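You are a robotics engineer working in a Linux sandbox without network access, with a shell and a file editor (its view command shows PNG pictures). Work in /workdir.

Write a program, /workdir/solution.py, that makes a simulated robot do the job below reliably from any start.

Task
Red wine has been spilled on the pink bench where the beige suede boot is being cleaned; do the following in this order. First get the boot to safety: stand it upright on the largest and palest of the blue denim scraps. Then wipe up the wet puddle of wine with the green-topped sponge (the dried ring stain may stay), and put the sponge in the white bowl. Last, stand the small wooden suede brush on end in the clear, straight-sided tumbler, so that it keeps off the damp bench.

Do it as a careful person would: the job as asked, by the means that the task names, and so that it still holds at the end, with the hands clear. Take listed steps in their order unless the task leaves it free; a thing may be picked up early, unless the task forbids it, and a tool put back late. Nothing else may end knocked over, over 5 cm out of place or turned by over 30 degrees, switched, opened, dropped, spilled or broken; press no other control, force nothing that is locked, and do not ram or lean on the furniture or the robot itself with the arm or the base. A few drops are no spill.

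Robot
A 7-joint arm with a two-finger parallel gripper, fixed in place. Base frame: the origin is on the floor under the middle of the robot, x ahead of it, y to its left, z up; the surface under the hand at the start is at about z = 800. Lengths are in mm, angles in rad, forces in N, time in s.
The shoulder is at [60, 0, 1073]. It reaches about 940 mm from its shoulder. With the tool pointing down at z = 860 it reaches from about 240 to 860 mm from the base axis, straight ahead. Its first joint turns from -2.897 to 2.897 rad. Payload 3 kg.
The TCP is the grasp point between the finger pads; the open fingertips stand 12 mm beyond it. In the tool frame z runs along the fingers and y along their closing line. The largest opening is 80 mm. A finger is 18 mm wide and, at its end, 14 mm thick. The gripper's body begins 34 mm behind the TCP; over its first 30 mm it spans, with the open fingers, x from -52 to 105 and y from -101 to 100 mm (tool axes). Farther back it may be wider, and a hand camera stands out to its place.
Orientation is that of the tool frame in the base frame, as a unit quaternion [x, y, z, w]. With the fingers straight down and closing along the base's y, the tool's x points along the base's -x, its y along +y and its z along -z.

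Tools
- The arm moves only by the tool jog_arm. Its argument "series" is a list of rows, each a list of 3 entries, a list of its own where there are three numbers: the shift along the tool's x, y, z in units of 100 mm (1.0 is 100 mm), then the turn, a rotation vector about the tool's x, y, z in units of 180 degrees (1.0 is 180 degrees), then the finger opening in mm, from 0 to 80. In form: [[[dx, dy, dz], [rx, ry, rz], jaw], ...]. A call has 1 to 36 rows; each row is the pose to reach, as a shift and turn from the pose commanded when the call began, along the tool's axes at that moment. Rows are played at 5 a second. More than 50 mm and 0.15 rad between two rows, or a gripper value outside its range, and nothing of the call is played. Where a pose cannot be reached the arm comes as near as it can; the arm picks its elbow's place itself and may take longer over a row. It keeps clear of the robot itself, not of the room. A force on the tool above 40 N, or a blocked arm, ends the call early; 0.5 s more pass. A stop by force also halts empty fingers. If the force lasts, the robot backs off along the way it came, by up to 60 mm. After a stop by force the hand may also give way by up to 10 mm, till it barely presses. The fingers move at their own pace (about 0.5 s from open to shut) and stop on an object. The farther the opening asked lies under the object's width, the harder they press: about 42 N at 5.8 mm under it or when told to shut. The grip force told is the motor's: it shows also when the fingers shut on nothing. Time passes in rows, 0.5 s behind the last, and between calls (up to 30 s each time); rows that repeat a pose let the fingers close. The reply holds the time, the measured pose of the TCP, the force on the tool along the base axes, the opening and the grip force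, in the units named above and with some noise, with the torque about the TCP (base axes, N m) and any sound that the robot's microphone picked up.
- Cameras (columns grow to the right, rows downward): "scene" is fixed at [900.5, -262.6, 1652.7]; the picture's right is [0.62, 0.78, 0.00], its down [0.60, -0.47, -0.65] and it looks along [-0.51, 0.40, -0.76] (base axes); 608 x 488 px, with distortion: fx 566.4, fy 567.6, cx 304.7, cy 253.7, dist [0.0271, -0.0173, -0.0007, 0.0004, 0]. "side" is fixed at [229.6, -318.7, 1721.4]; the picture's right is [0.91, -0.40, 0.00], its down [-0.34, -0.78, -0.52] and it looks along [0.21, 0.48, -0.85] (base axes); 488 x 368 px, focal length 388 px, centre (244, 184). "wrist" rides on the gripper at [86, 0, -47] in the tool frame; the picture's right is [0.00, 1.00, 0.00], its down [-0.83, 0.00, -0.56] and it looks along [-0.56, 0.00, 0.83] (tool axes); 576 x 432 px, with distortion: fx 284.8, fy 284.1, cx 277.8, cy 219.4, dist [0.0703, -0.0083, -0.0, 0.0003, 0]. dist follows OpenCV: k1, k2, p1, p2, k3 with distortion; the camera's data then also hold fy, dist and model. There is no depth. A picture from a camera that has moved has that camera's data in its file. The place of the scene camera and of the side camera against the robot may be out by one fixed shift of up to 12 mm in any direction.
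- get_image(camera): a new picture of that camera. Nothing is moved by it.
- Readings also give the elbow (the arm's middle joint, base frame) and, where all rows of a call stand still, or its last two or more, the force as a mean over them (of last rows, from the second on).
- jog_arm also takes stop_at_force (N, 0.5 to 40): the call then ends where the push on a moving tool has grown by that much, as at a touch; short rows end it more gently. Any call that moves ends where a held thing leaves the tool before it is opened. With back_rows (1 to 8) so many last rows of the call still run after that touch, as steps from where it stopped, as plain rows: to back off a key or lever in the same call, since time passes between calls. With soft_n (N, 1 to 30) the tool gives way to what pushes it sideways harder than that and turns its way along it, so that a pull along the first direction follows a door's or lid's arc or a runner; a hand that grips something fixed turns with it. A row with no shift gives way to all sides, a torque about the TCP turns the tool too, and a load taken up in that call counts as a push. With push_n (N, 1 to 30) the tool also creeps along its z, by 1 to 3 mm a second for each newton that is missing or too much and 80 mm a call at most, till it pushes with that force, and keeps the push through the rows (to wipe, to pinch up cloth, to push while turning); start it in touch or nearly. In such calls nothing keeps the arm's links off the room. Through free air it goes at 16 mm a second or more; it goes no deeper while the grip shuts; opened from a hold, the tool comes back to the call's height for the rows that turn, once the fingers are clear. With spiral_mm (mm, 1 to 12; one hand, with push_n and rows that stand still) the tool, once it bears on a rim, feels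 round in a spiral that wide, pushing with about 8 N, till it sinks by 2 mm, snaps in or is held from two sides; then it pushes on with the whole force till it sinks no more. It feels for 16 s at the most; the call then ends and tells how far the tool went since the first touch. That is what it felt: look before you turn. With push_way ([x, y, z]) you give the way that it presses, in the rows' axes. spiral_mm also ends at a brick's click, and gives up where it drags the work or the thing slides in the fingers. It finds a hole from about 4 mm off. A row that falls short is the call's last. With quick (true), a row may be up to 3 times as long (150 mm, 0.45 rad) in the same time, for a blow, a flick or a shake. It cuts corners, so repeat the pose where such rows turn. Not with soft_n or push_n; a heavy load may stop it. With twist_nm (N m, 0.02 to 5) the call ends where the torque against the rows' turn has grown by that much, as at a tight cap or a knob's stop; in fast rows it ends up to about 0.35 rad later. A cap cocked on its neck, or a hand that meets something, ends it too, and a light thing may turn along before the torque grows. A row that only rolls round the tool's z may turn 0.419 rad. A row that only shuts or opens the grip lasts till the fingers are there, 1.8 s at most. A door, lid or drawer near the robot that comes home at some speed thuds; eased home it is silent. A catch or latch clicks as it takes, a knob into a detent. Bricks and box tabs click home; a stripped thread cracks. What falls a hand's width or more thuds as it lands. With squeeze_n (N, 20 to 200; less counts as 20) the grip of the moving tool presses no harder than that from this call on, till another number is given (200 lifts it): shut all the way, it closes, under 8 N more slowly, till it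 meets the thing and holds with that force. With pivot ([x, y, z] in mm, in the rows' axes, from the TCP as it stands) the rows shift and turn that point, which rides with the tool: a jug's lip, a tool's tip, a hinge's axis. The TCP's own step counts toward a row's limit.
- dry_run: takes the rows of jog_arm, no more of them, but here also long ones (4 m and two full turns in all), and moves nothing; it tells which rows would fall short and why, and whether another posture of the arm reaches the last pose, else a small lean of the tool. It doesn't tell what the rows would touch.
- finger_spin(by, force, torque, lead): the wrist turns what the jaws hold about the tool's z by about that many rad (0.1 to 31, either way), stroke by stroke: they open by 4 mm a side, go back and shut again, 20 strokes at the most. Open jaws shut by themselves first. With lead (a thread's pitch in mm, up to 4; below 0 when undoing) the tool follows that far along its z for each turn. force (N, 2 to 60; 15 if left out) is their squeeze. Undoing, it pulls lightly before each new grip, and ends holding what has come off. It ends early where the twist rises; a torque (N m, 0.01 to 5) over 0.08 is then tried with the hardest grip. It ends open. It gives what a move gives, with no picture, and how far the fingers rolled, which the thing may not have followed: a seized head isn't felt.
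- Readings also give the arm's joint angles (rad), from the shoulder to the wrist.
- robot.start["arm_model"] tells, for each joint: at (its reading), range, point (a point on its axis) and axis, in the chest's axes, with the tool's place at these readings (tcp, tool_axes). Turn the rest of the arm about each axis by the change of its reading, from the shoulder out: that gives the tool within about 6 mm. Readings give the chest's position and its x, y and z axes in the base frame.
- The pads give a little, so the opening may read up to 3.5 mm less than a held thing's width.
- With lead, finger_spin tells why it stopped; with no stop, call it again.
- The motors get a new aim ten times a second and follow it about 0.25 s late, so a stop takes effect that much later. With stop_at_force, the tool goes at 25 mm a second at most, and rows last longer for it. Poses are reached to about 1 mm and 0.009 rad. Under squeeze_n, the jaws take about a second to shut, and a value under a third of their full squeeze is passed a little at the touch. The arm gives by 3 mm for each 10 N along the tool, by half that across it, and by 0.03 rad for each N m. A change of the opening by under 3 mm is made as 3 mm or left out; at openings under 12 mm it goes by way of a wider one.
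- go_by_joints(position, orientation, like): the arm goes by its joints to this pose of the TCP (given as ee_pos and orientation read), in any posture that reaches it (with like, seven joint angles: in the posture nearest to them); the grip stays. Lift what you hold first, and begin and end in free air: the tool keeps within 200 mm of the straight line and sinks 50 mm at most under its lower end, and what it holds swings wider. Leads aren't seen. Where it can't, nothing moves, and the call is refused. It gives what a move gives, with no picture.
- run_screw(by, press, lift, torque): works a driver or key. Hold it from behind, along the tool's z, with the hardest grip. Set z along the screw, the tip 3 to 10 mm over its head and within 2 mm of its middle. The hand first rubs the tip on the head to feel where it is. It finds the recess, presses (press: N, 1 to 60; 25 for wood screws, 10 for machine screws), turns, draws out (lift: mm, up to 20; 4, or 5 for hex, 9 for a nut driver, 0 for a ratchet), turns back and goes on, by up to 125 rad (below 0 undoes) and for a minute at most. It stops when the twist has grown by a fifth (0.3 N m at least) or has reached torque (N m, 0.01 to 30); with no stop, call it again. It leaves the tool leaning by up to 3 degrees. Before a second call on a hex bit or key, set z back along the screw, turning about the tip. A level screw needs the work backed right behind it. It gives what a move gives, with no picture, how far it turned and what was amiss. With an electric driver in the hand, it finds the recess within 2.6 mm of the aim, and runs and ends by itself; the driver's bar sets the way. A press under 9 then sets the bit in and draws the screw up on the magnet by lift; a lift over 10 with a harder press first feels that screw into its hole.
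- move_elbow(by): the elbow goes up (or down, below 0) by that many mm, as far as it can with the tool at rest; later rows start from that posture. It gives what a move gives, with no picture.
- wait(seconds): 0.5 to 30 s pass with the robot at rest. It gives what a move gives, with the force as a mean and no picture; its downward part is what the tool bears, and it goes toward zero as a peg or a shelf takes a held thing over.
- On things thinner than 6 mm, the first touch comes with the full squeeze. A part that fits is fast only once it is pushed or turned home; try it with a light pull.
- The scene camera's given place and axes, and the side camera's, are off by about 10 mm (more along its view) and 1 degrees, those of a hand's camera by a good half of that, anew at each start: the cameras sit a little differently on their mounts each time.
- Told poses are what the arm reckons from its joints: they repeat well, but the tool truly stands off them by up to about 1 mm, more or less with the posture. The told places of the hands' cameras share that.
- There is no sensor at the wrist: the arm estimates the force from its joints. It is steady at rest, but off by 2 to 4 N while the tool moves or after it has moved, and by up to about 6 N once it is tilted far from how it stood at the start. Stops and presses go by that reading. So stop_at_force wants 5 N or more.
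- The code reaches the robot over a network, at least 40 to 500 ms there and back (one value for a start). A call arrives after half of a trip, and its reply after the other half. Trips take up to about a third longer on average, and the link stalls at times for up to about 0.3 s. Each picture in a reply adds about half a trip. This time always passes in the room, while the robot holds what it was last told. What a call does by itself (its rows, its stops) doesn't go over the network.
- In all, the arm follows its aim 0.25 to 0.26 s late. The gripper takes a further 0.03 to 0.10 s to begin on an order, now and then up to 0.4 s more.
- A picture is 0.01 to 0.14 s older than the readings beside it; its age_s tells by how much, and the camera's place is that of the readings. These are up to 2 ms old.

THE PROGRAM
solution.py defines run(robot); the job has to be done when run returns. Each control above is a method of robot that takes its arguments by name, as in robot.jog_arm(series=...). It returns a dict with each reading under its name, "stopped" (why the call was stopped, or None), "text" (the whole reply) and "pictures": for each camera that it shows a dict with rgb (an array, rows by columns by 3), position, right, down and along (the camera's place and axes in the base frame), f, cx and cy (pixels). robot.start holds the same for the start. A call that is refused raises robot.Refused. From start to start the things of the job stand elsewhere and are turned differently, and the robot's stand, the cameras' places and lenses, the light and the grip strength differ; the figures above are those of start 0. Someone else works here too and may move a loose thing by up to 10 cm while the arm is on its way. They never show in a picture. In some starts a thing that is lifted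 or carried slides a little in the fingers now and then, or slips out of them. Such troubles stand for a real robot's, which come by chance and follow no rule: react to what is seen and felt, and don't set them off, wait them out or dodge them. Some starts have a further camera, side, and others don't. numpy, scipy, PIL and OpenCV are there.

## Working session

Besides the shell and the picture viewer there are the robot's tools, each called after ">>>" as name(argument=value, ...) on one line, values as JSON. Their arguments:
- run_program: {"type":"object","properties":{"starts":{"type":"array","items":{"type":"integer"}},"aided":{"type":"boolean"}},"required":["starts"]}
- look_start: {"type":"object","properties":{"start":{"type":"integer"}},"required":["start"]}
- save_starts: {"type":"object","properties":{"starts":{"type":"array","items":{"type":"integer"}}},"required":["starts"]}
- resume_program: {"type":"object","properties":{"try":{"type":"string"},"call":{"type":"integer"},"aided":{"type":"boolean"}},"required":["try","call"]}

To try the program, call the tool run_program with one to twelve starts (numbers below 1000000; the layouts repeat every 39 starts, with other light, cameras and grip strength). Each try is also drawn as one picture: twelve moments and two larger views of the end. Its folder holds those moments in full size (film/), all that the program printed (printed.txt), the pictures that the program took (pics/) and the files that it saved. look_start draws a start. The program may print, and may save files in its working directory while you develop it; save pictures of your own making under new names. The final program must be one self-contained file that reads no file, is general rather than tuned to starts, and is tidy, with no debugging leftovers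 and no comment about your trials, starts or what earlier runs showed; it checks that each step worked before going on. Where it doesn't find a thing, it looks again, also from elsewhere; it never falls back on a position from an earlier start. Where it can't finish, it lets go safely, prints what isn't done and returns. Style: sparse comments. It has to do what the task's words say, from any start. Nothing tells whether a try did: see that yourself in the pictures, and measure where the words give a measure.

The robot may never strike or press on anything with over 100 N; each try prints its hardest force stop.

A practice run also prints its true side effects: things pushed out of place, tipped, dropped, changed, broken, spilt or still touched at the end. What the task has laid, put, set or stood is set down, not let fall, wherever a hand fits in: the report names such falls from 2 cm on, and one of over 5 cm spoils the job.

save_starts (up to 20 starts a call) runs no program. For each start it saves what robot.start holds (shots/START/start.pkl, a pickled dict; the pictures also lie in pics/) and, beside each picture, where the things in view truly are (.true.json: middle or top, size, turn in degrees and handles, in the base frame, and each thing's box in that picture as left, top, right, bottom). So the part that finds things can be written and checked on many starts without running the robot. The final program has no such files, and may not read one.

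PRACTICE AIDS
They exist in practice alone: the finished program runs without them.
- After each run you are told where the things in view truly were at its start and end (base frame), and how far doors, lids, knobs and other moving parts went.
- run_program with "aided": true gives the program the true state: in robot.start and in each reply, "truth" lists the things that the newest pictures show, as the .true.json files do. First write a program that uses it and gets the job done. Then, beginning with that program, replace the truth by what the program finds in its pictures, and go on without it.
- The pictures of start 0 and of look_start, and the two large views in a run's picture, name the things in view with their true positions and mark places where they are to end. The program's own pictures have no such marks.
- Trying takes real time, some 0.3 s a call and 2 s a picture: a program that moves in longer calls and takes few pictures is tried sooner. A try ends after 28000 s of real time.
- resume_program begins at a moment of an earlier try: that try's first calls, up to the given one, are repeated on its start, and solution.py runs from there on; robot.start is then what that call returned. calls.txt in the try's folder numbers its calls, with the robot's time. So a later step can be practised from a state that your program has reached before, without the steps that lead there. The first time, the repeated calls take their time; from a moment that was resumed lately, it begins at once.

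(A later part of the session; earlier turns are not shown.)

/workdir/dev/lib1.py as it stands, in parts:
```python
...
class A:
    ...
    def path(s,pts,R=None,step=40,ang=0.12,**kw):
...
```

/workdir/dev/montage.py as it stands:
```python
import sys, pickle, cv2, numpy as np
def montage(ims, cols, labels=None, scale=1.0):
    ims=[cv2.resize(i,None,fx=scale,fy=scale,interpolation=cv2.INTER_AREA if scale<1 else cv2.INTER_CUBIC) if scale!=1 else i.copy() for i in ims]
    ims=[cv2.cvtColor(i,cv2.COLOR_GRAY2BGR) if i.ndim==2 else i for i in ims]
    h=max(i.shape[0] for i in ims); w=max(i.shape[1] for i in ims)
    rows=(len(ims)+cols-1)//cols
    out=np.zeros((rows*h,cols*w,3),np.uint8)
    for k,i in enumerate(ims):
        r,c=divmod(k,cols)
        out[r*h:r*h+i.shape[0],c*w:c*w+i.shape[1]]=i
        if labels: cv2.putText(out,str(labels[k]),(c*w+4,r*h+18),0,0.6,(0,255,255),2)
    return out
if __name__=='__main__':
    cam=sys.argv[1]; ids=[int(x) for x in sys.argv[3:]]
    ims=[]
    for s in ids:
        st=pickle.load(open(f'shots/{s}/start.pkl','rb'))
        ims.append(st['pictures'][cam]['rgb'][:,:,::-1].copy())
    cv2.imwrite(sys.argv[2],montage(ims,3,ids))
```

View /workdir/view/e1.png

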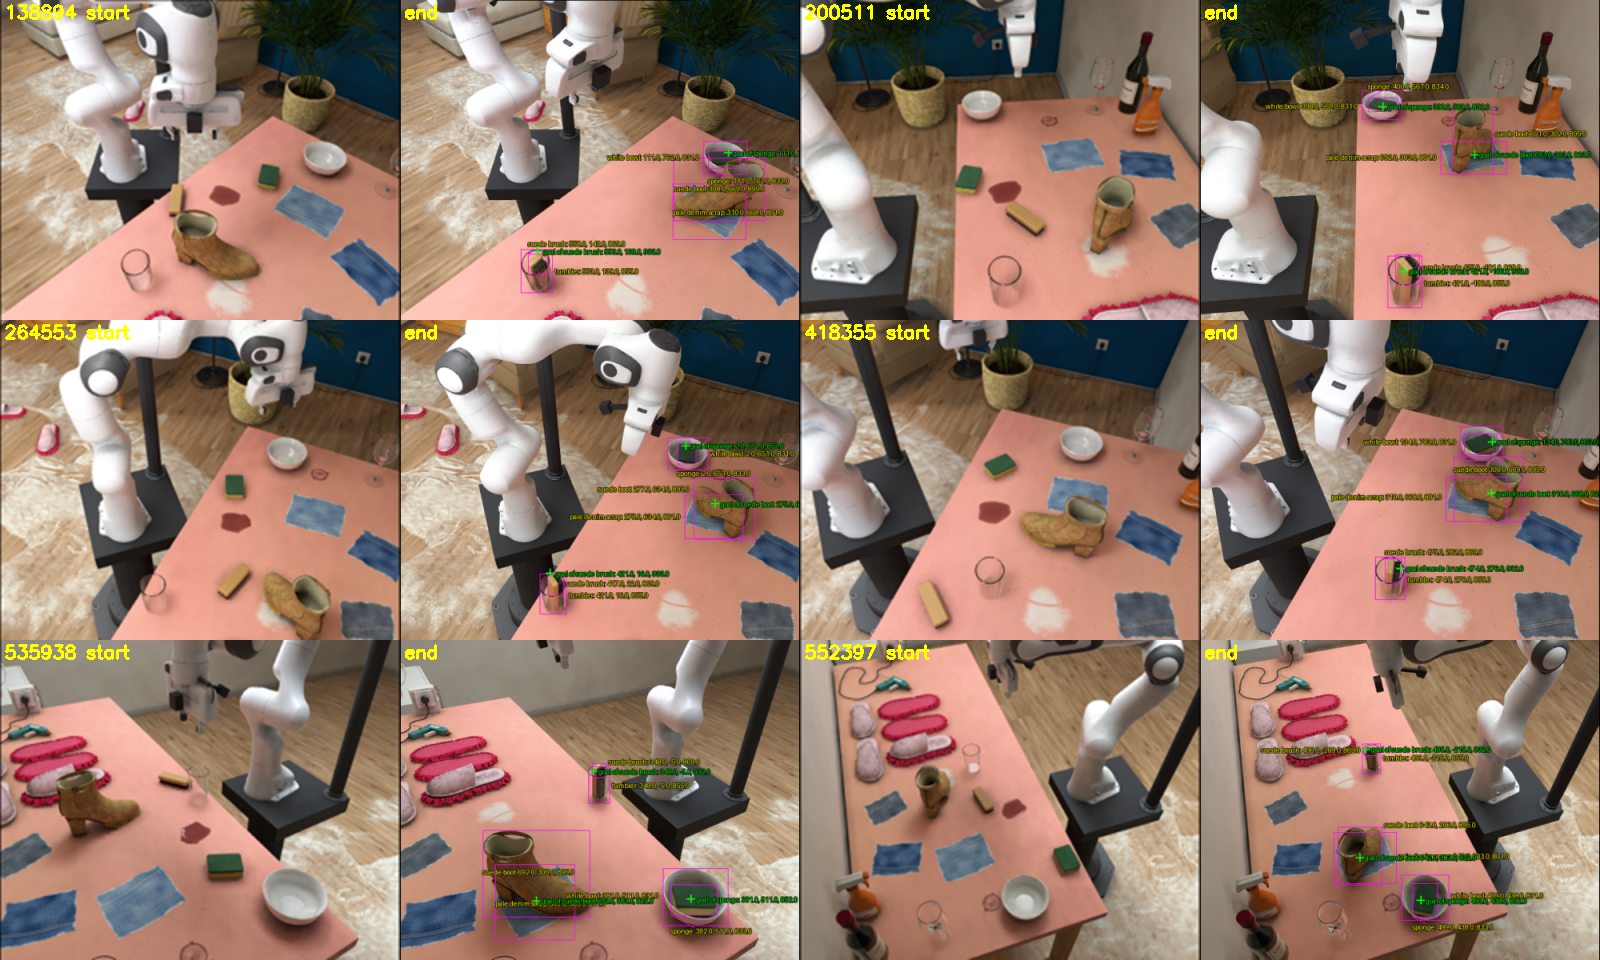

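View /workdir/view/e2.png

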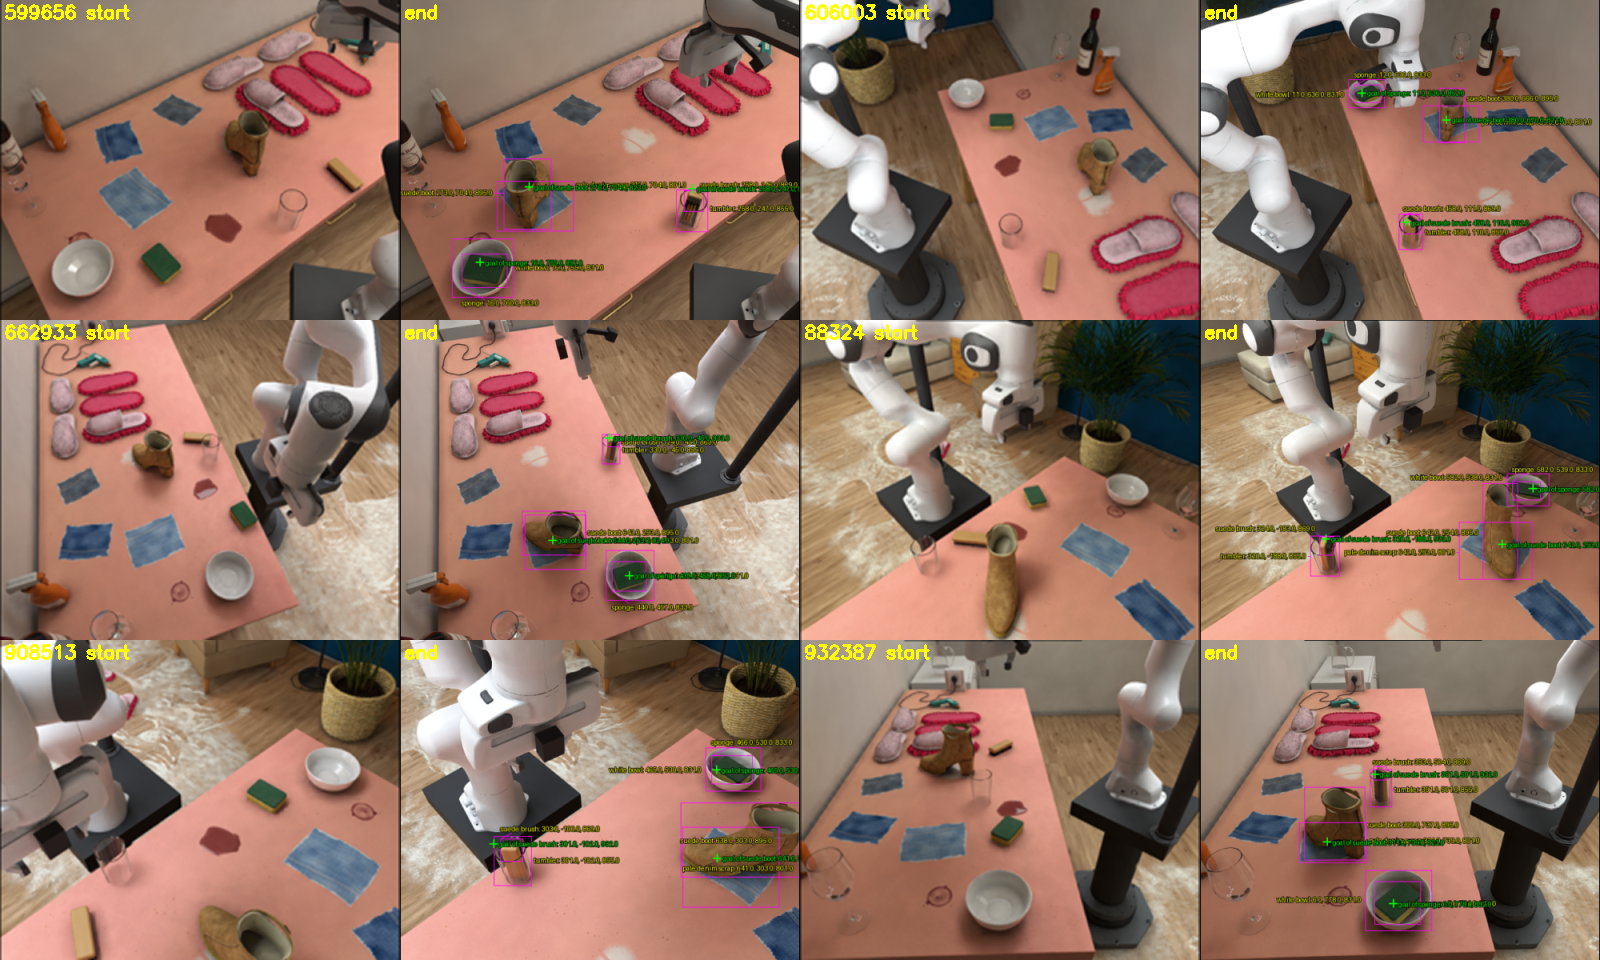

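```bash
cd /workdir && python3 - <<'EOF'
import sys,glob,cv2,json,numpy as np
sys.path.insert(0,'/workdir/dev')
from montage import montage
ims=[];lab=[]
for n in (264553,418355,88324):
    f=sorted(glob.glob(f'runs/023_start{n}/film/*')); ims.append(cv2.imread(f[-1])); lab.append(f'{n} end')
cv2.imwrite('view/e1.png',montage(ims,3,lab,0.85))
for n in (138894,908513):
    d=f'runs/023_start{n}'
    calls=[l.split() for l in open(d+'/calls.txt')]
    print(n,' '.join({'go_by_joints':'G','get_image':'i','jog_arm':'j'}.get(c[3],c[3])+('(%s)'%c[0] if int(c[0])%20==0 else '') for c in calls))
    P=sorted(glob.glob(d+'/pics/*_wrist.png'))[8:]
    ims=[cv2.imread(p) for p in P]; lab=[p.split('/')[-1][:3] for p in P]
    cv2.imwrite(f'view/p{n}.png',montage(ims,8,lab,0.34))
EOF
```

```text
138894 G i G i G i G i G i G i G i G j i j i j(20) i j j j j j G i G i G i G i G i G j i j(40) i j i j j j j j G i G i G i G i G i G j(60) i j i j i j j j j j j j j G i G i G j i(80) j i j i j j j j j j j j i j i j i j j j(100) j j j G i G i G j i j i j i j j i j j j(120) j G i G i G i G i G i G j i j i j i j j(140) i j i i j i j j i j j j j j G i G i G i(160) G i G i G i G
908513 G i G i G i G i G i G i G i G j i j i j(20) i j j j j G i G i G i G i G i G j i j i(40) j i j j j j j j j j j G i G i G j i j i(60) j i j j j j j j j j i j i j j j j j j G(80) i G i G j i j i j i j j i j j i i j i j(100) j i j j j j j G i G i G i G i G i G i G(120)
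```

View /workdir/view/e1.png

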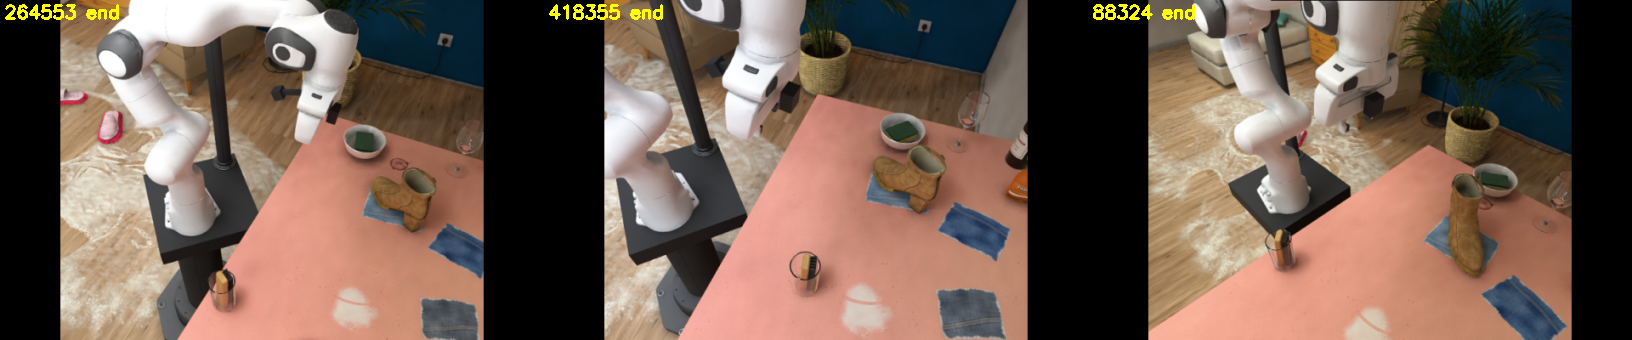

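View /workdir/view/p138894.png

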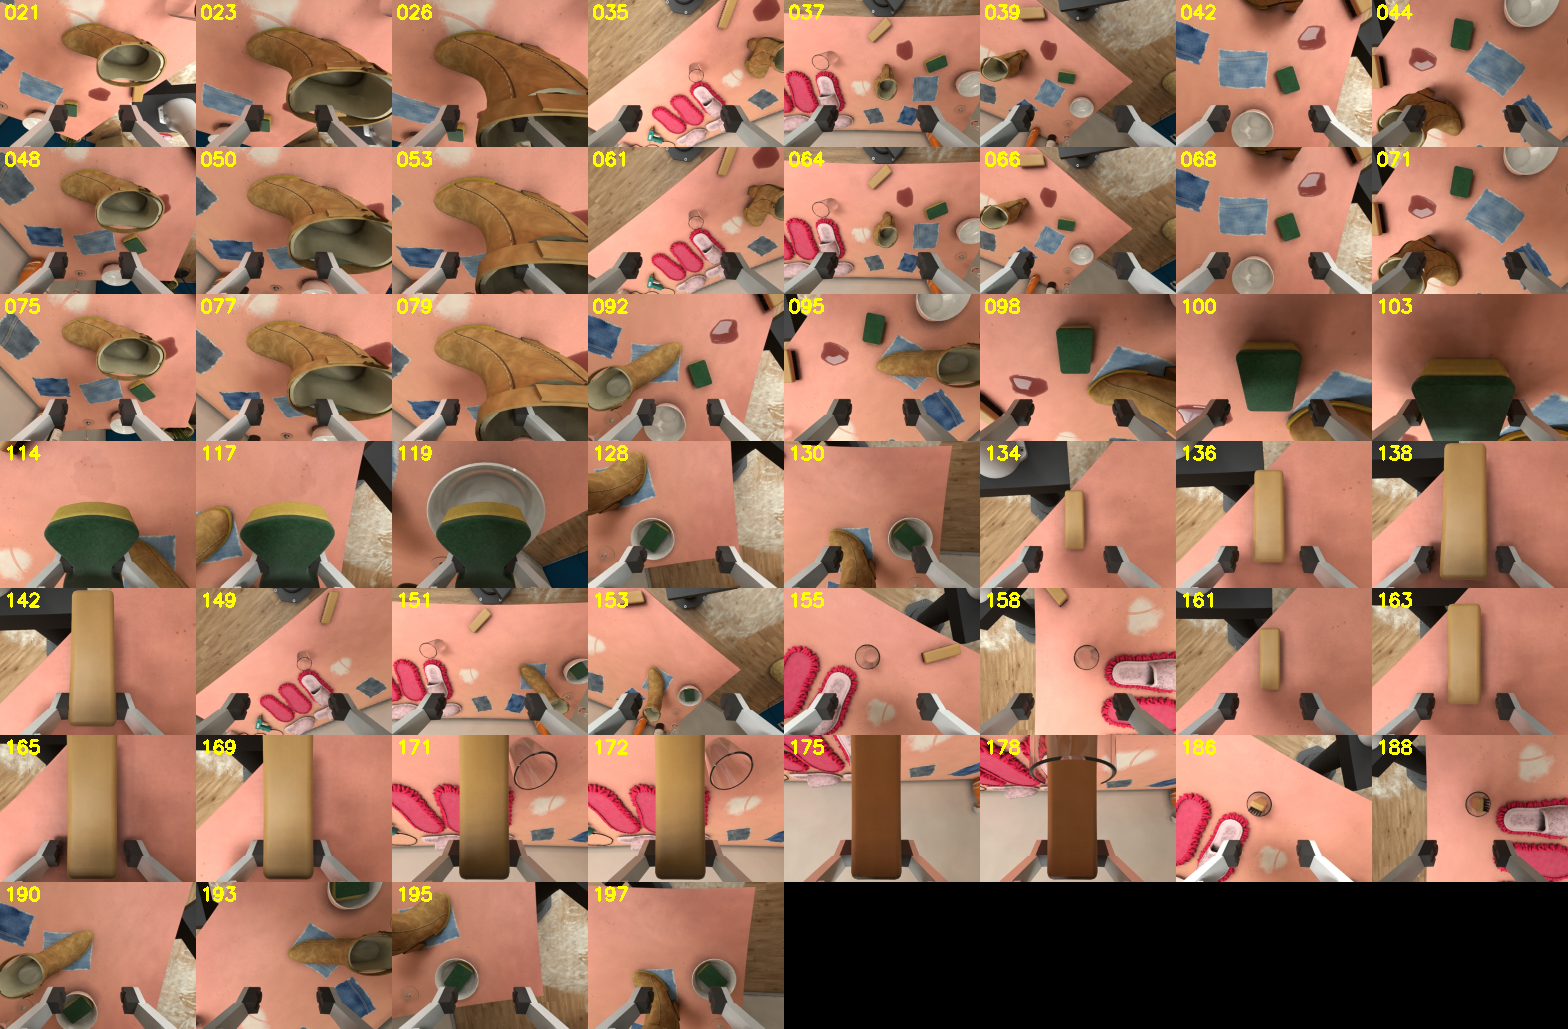

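View /workdir/view/p908513.png

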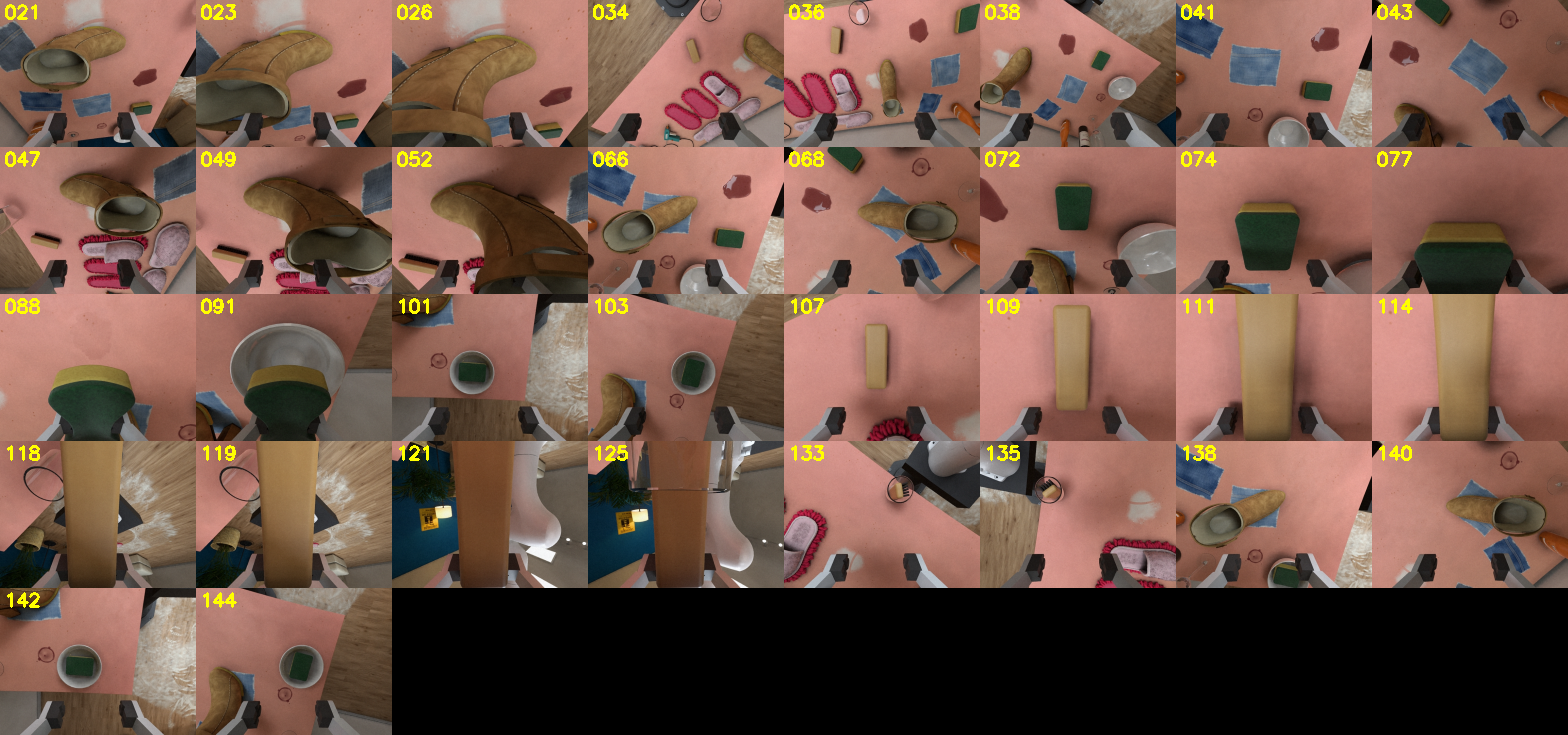

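>>> run_program(starts=[158285,503558,574262,974341,258605,476022,518553,429826,601413,733600,607645,377252])

```text
start 158285: the program ran to its end; ended at 185 s after 99 calls; force stops 0; side effects: none; picture: runs/024_start158285/film.png
truly, at the start (base frame, mm): suede boot middle [683.0, 212.0, 894.0], turned -148.0 degrees; pale denim scrap middle [593.0, 527.0, 801.0], its own corners [[593.0, 404.0, 801.0], [711.0, 549.0, 802.0], [597.0, 644.0, 801.0], [479.0, 499.0, 801.0]], 100% lying open; sponge middle [418.0, 309.0, 816.0]; white bowl middle [256.0, 499.0, 831.0], turned -24.0 degrees; suede brush middle [595.0, 54.0, 816.0], turned -36.0 degrees; tumbler middle [704.0, -25.0, 855.0], turned -178.0 degrees
truly, at the end (base frame, mm): suede boot middle [597.0, 528.0, 895.0], turned -173.0 degrees; pale denim scrap middle [590.0, 525.0, 801.0], its own corners [[590.0, 402.0, 801.0], [708.0, 547.0, 801.0], [594.0, 643.0, 801.0], [476.0, 498.0, 801.0]], 100% lying open; sponge middle [257.0, 499.0, 833.0]; white bowl middle [256.0, 499.0, 831.0], turned -25.0 degrees; suede brush middle [705.0, -25.0, 869.0], turned -166.0 degrees; tumbler middle [704.0, -25.0, 855.0], turned -178.0 degrees
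truly, parts that move: shoe care drawer slides from 0 (shut) to 340 (open) mm: 0 at the start, 0 to 0 on the way, 0 at the end

start 503558: the program ran to its end; ended at 176 s after 98 calls; force stops 0; side effects: none; picture: runs/024_start503558/film.png
truly, at the start (base frame, mm): suede boot middle [666.0, -194.0, 894.0], turned 0.0 degrees; pale denim scrap middle [642.0, 253.0, 801.0], its own corners [[555.0, 166.0, 801.0], [741.0, 186.0, 802.0], [728.0, 334.0, 801.0], [542.0, 314.0, 801.0]], 100% lying open; sponge middle [416.0, 256.0, 816.0]; white bowl middle [355.0, 502.0, 831.0], turned 16.0 degrees; suede brush middle [461.0, -236.0, 816.0], turned -77.0 degrees; tumbler middle [394.0, -65.0, 855.0], turned 101.0 degrees
truly, at the end (base frame, mm): suede boot middle [640.0, 255.0, 895.0], turned -39.0 degrees; pale denim scrap middle [643.0, 253.0, 801.0], its own corners [[556.0, 167.0, 801.0], [741.0, 186.0, 802.0], [729.0, 334.0, 801.0], [543.0, 315.0, 801.0]], 100% lying open; sponge middle [356.0, 501.0, 833.0]; white bowl middle [355.0, 502.0, 831.0], turned 16.0 degrees; suede brush middle [396.0, -59.0, 869.0], turned 59.0 degrees; tumbler middle [394.0, -65.0, 855.0], turned 101.0 degrees
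truly, parts that move: small spray bottle trigger turns from 0 (shut) to 20 (open) degrees: -0 at the start, -0 to -0 on the way, -0 at the end

start 574262: the program ran to its end; ended at 159 s after 100 calls; force stops 0; side effects: none; picture: runs/024_start574262/film.png
truly, at the start (base frame, mm): suede boot middle [679.0, 339.0, 894.0], turned -41.0 degrees; pale denim scrap middle [523.0, 598.0, 801.0], its own corners [[523.0, 475.0, 801.0], [640.0, 620.0, 802.0], [526.0, 715.0, 801.0], [409.0, 570.0, 801.0]], 100% lying open; sponge middle [339.0, 380.0, 816.0]; white bowl middle [307.0, 673.0, 831.0], turned 58.0 degrees; suede brush middle [513.0, 125.0, 816.0], turned 18.0 degrees; tumbler middle [646.0, -13.0, 855.0], turned 57.0 degrees
truly, at the end (base frame, mm): suede boot middle [522.0, 598.0, 895.0], turned -85.0 degrees; pale denim scrap middle [523.0, 598.0, 801.0], its own corners [[522.0, 475.0, 801.0], [640.0, 620.0, 802.0], [526.0, 715.0, 801.0], [408.0, 570.0, 801.0]], 100% lying open; sponge middle [307.0, 674.0, 833.0]; white bowl middle [307.0, 673.0, 831.0], turned 58.0 degrees; suede brush middle [649.0, -14.0, 869.0], turned 2.0 degrees; tumbler middle [646.0, -13.0, 855.0], turned 57.0 degrees
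truly, parts that move: shoe care drawer slides from 0 (shut) to 340 (open) mm: 0 at the start, 0 to 0 on the way, 0 at the end; small spray bottle trigger turns from 0 (shut) to 20 (open) degrees: -0 at the start, -0 to -0 on the way, -0 at the end

start 974341: the program ran to its end; ended at 167 s after 98 calls; force stops 0; side effects: none; picture: runs/024_start974341/film.png
truly, at the start (base frame, mm): suede boot middle [696.0, 23.0, 894.0], turned 24.0 degrees; pale denim scrap middle [692.0, 303.0, 801.0], its own corners [[605.0, 216.0, 801.0], [791.0, 236.0, 802.0], [778.0, 384.0, 801.0], [592.0, 364.0, 801.0]], 100% lying open; sponge middle [353.0, 253.0, 816.0]; white bowl middle [407.0, 520.0, 831.0], turned 99.0 degrees; suede brush middle [463.0, -259.0, 816.0], turned 112.0 degrees; tumbler middle [353.0, -81.0, 855.0], turned 100.0 degrees
truly, at the end (base frame, mm): suede boot middle [691.0, 302.0, 895.0], turned 51.0 degrees; pale denim scrap middle [692.0, 303.0, 801.0], its own corners [[605.0, 216.0, 801.0], [791.0, 236.0, 802.0], [778.0, 384.0, 801.0], [592.0, 364.0, 801.0]], 100% lying open; sponge middle [408.0, 521.0, 833.0]; white bowl middle [407.0, 520.0, 831.0], turned 99.0 degrees; suede brush middle [353.0, -80.0, 869.0], turned 135.0 degrees; tumbler middle [353.0, -81.0, 855.0], turned 99.0 degrees

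start 258605: the program ran to its end; ended at 212 s after 103 calls; force stops 0; side effects: none; picture: runs/024_start258605/film.png
truly, at the start (base frame, mm): suede boot middle [511.0, 489.0, 894.0], turned -28.0 degrees; pale denim scrap middle [275.0, 704.0, 801.0], its own corners [[275.0, 581.0, 801.0], [392.0, 726.0, 802.0], [279.0, 821.0, 801.0], [161.0, 676.0, 801.0]], 100% lying open; sponge middle [166.0, 547.0, 816.0]; white bowl middle [-7.0, 648.0, 831.0], turned 70.0 degrees; suede brush middle [510.0, 84.0, 816.0], turned -148.0 degrees; tumbler middle [286.0, 522.0, 855.0], turned -66.0 degrees
truly, at the end (base frame, mm): suede boot middle [273.0, 703.0, 895.0], turned 8.0 degrees; pale denim scrap middle [276.0, 705.0, 801.0], its own corners [[275.0, 582.0, 801.0], [393.0, 726.0, 802.0], [280.0, 822.0, 801.0], [162.0, 677.0, 801.0]], 100% lying open; sponge middle [-7.0, 648.0, 833.0]; white bowl middle [-7.0, 648.0, 831.0], turned 70.0 degrees; suede brush middle [288.0, 524.0, 869.0], turned -94.0 degrees; tumbler middle [286.0, 522.0, 855.0], turned -66.0 degrees
truly, parts that move: shoe care drawer slides from 0 (shut) to 340 (open) mm: 0 at the start, 0 to 0 on the way, 0 at the end; small spray bottle trigger turns from 0 (shut) to 20 (open) degrees: -0 at the start, -0 to -0 on the way, -0 at the end; craft drawer slides from 0 (shut) to 340 (open) mm: 0 at the start, 0 to 0 on the way, 0 at the end

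start 476022: the program ran to its end; ended at 195 s after 97 calls; force stops 0; side effects: none; picture: runs/024_start476022/film.png
truly, at the start (base frame, mm): suede boot middle [510.0, 496.0, 894.0], turned 20.0 degrees; pale denim scrap middle [381.0, 668.0, 801.0], its own corners [[381.0, 546.0, 801.0], [498.0, 691.0, 802.0], [385.0, 786.0, 801.0], [267.0, 641.0, 801.0]], 100% lying open; sponge middle [175.0, 402.0, 816.0]; white bowl middle [13.0, 616.0, 831.0], turned 68.0 degrees; suede brush middle [634.0, 331.0, 816.0], turned -135.0 degrees; tumbler middle [390.0, 286.0, 855.0], turned 6.0 degrees
truly, at the end (base frame, mm): suede boot middle [378.0, 668.0, 895.0], turned 2.0 degrees; pale denim scrap middle [381.0, 668.0, 801.0], its own corners [[382.0, 545.0, 801.0], [498.0, 691.0, 802.0], [384.0, 785.0, 801.0], [267.0, 639.0, 801.0]], 100% lying open; sponge middle [15.0, 616.0, 833.0]; white bowl middle [13.0, 616.0, 831.0], turned 68.0 degrees; suede brush middle [390.0, 293.0, 869.0], turned -104.0 degrees; tumbler middle [390.0, 286.0, 855.0], turned 6.0 degrees
truly, parts that move: small spray bottle trigger turns from 0 (shut) to 20 (open) degrees: -0 at the start, -0 to -0 on the way, -0 at the end; shoe care drawer slides from 0 (shut) to 340 (open) mm: 0 at the start, 0 to 0 on the way, 0 at the end

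start 518553: the program ran to its end; ended at 238 s after 125 calls; force stops 0; side effects: none; picture: runs/024_start518553/film.png
truly, at the start (base frame, mm): suede boot middle [441.0, -506.0, 894.0], turned 24.0 degrees; pale denim scrap middle [633.0, -275.0, 801.0], its own corners [[510.0, -275.0, 801.0], [656.0, -392.0, 802.0], [751.0, -278.0, 801.0], [605.0, -161.0, 801.0]], 100% lying open; sponge middle [708.0, -174.0, 816.0]; white bowl middle [639.0, 106.0, 831.0], turned -46.0 degrees; suede brush middle [164.0, -484.0, 816.0], turned -112.0 degrees; tumbler middle [303.0, -319.0, 855.0], turned 148.0 degrees
truly, at the end (base frame, mm): suede boot middle [629.0, -285.0, 895.0], turned -10.0 degrees; pale denim scrap middle [637.0, -278.0, 801.0], its own corners [[514.0, -281.0, 801.0], [661.0, -395.0, 802.0], [754.0, -279.0, 801.0], [606.0, -165.0, 801.0]], 100% lying open; sponge middle [641.0, 106.0, 834.0]; white bowl middle [639.0, 106.0, 831.0], turned -46.0 degrees; suede brush middle [303.0, -319.0, 869.0], turned -105.0 degrees; tumbler middle [303.0, -319.0, 855.0], turned 148.0 degrees
truly, parts that move: small spray bottle trigger turns from 0 (shut) to 20 (open) degrees: -0 at the start, -0 to -0 on the way, -0 at the end

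start 429826: the program ran to its end; ended at 177 s after 103 calls; force stops 0; side effects: none; picture: runs/024_start429826/film.png
truly, at the start (base frame, mm): suede boot middle [595.0, 479.0, 894.0], turned 48.0 degrees; pale denim scrap middle [346.0, 704.0, 801.0], its own corners [[346.0, 581.0, 801.0], [463.0, 726.0, 802.0], [349.0, 821.0, 801.0], [232.0, 676.0, 801.0]], 100% lying open; sponge middle [154.0, 568.0, 816.0]; white bowl middle [37.0, 689.0, 831.0], turned 53.0 degrees; suede brush middle [581.0, 178.0, 816.0], turned -44.0 degrees; tumbler middle [450.0, 305.0, 855.0], turned -136.0 degrees
truly, at the end (base frame, mm): suede boot middle [343.0, 703.0, 895.0], turned 4.0 degrees; pale denim scrap middle [349.0, 703.0, 801.0], its own corners [[350.0, 580.0, 801.0], [466.0, 726.0, 802.0], [352.0, 820.0, 801.0], [235.0, 674.0, 801.0]], 100% lying open; sponge middle [36.0, 688.0, 833.0]; white bowl middle [37.0, 689.0, 831.0], turned 53.0 degrees; suede brush middle [451.0, 305.0, 869.0], turned 60.0 degrees; tumbler middle [450.0, 305.0, 855.0], turned -136.0 degrees
truly, parts that move: shoe care drawer slides from 0 (shut) to 340 (open) mm: 0 at the start, 0 to 0 on the way, 0 at the end; small spray bottle trigger turns from 0 (shut) to 20 (open) degrees: -0 at the start, -0 to -0 on the way, -0 at the end

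start 601413: the program ran to its end; ended at 181 s after 101 calls; force stops 0; side effects: none; picture: runs/024_start601413/film.png
truly, at the start (base frame, mm): suede boot middle [326.0, -476.0, 894.0], turned 131.0 degrees; pale denim scrap middle [633.0, -275.0, 801.0], its own corners [[510.0, -275.0, 801.0], [655.0, -392.0, 802.0], [751.0, -279.0, 801.0], [605.0, -161.0, 801.0]], 100% lying open; sponge middle [408.0, -29.0, 816.0]; white bowl middle [628.0, 72.0, 831.0], turned 176.0 degrees; suede brush middle [18.0, -414.0, 816.0], turned 170.0 degrees; tumbler middle [105.0, -486.0, 855.0], turned 134.0 degrees
truly, at the end (base frame, mm): suede boot middle [634.0, -276.0, 895.0], turned 97.0 degrees; pale denim scrap middle [633.0, -275.0, 801.0], its own corners [[510.0, -275.0, 801.0], [656.0, -392.0, 802.0], [751.0, -279.0, 801.0], [605.0, -161.0, 801.0]], 100% lying open; sponge middle [628.0, 70.0, 833.0]; white bowl middle [628.0, 72.0, 831.0], turned 176.0 degrees; suede brush middle [105.0, -488.0, 869.0], turned -46.0 degrees; tumbler middle [105.0, -486.0, 855.0], turned 135.0 degrees
truly, parts that move: small spray bottle trigger turns from 0 (shut) to 20 (open) degrees: -0 at the start, -0 to -0 on the way, -0 at the end

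start 733600: the program ran to its end; ended at 170 s after 102 calls; force stops 0; side effects: none; picture: runs/024_start733600/film.png
truly, at the start (base frame, mm): suede boot middle [791.0, 187.0, 894.0], turned 45.0 degrees; pale denim scrap middle [664.0, 456.0, 801.0], its own corners [[664.0, 333.0, 801.0], [781.0, 479.0, 802.0], [668.0, 574.0, 801.0], [550.0, 428.0, 801.0]], 100% lying open; sponge middle [545.0, 329.0, 816.0]; white bowl middle [376.0, 484.0, 831.0], turned 120.0 degrees; suede brush middle [802.0, -178.0, 816.0], turned -58.0 degrees; tumbler middle [624.0, -10.0, 855.0], turned 25.0 degrees
truly, at the end (base frame, mm): suede boot middle [663.0, 457.0, 895.0], turned -86.0 degrees; pale denim scrap middle [664.0, 456.0, 801.0], its own corners [[663.0, 333.0, 801.0], [781.0, 478.0, 802.0], [667.0, 574.0, 801.0], [550.0, 428.0, 801.0]], 100% lying open; sponge middle [376.0, 485.0, 833.0]; white bowl middle [376.0, 484.0, 831.0], turned 120.0 degrees; suede brush middle [627.0, -9.0, 869.0], turned -108.0 degrees; tumbler middle [624.0, -10.0, 855.0], turned 25.0 degrees
truly, parts that move: shoe care drawer slides from 0 (shut) to 340 (open) mm: 0 at the start, 0 to 0 on the way, 0 at the end; small spray bottle trigger turns from 0 (shut) to 20 (open) degrees: -0 at the start, -0 to -0 on the way, -0 at the end; craft drawer slides from 0 (shut) to 340 (open) mm: 0 at the start, 0 to 0 on the way, 0 at the end

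start 607645: the program ran to its end; ended at 221 s after 101 calls; force stops 0; side effects: none; picture: runs/024_start607645/film.png
truly, at the start (base frame, mm): suede boot middle [481.0, 459.0, 894.0], turned 136.0 degrees; pale denim scrap middle [311.0, 598.0, 801.0], its own corners [[311.0, 475.0, 801.0], [428.0, 620.0, 802.0], [314.0, 715.0, 801.0], [197.0, 570.0, 801.0]], 100% lying open; sponge middle [18.0, 456.0, 816.0]; white bowl middle [52.0, 709.0, 831.0], turned 135.0 degrees; suede brush middle [468.0, 65.0, 816.0], turned -106.0 degrees; tumbler middle [144.0, 262.0, 855.0], turned -162.0 degrees
truly, at the end (base frame, mm): suede boot middle [311.0, 597.0, 895.0], turned 95.0 degrees; pale denim scrap middle [311.0, 603.0, 801.0], its own corners [[311.0, 480.0, 801.0], [428.0, 627.0, 802.0], [313.0, 721.0, 801.0], [197.0, 575.0, 801.0]], 100% lying open; sponge middle [51.0, 709.0, 833.0]; white bowl middle [52.0, 709.0, 831.0], turned 135.0 degrees; suede brush middle [146.0, 255.0, 869.0], turned 107.0 degrees; tumbler middle [144.0, 262.0, 855.0], turned -162.0 degrees
truly, parts that move: small spray bottle trigger turns from 0 (shut) to 20 (open) degrees: -0 at the start, -0 to -0 on the way, -0 at the end

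start 377252: the program ran to its end; ended at 187 s after 97 calls; force stops 0; side effects: none; picture: runs/024_start377252/film.png
truly, at the start (base frame, mm): suede boot middle [789.0, -75.0, 894.0], turned -95.0 degrees; pale denim scrap middle [742.0, 303.0, 801.0], its own corners [[655.0, 216.0, 801.0], [841.0, 236.0, 802.0], [828.0, 384.0, 801.0], [642.0, 364.0, 801.0]], 100% lying open; sponge middle [550.0, 275.0, 816.0]; white bowl middle [521.0, 594.0, 831.0], turned -5.0 degrees; suede brush middle [396.0, 37.0, 816.0], turned -168.0 degrees; tumbler middle [611.0, 46.0, 855.0], turned -122.0 degrees
truly, at the end (base frame, mm): suede boot middle [742.0, 305.0, 895.0], turned -133.0 degrees; pale denim scrap middle [742.0, 303.0, 801.0], its own corners [[656.0, 216.0, 801.0], [841.0, 237.0, 802.0], [828.0, 384.0, 801.0], [642.0, 364.0, 801.0]], 100% lying open; sponge middle [521.0, 595.0, 833.0]; white bowl middle [521.0, 594.0, 831.0], turned -5.0 degrees; suede brush middle [610.0, 45.0, 869.0], turned -150.0 degrees; tumbler middle [611.0, 46.0, 855.0], turned -122.0 degrees
truly, parts that move: shoe care drawer slides from 0 (shut) to 340 (open) mm: 0 at the start, 0 to 0 on the way, 0 at the end; small spray bottle trigger turns from 0 (shut) to 20 (open) degrees: -0 at the start, -0 to -0 on the way, -0 at the end
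```

```bash
cd /workdir; for d in runs/024_*; do echo "$d $(wc -c < $d/printed.txt) $(wc -l < $d/calls.txt)"; done; cat dev/ends.py; wc -l solution.py; python3 dev/ends.py 024 0 6; cp view/m.png view/e024a.png; python3 dev/ends.py 024 6 12; cp view/m.png view/e024b.png
```

```text
runs/024_start158285 0 99
runs/024_start258605 0 103
runs/024_start377252 0 97
runs/024_start429826 0 103
runs/024_start476022 0 97
runs/024_start503558 0 98
runs/024_start518553 0 125
runs/024_start574262 0 100
runs/024_start601413 0 101
runs/024_start607645 0 101
runs/024_start733600 0 102
runs/024_start974341 0 98
import sys,glob,cv2,numpy as np
sys.path.insert(0,'/workdir/dev')
from montage import montage
ds=sorted(glob.glob('/workdir/runs/%s_*'%sys.argv[1]))[int(sys.argv[2]):int(sys.argv[3])]
ims=[];lab=[]
for d in ds:
    f=sorted(glob.glob(d+'/film/*'))
    f=[x for x in f if x.endswith(('.png','.jpg'))]
    a=cv2.imread(d+'/film.png')
    first=a[0:200,35:285]; last=a[600:1000,70:570]
    ims+= [cv2.resize(first,(500,400),interpolation=cv2.INTER_CUBIC),last]; lab+=[d.split('start')[1]+' start','end']
cv2.imwrite('/workdir/view/m.png',montage(ims,4,lab,0.8))
1347 solution.py
```

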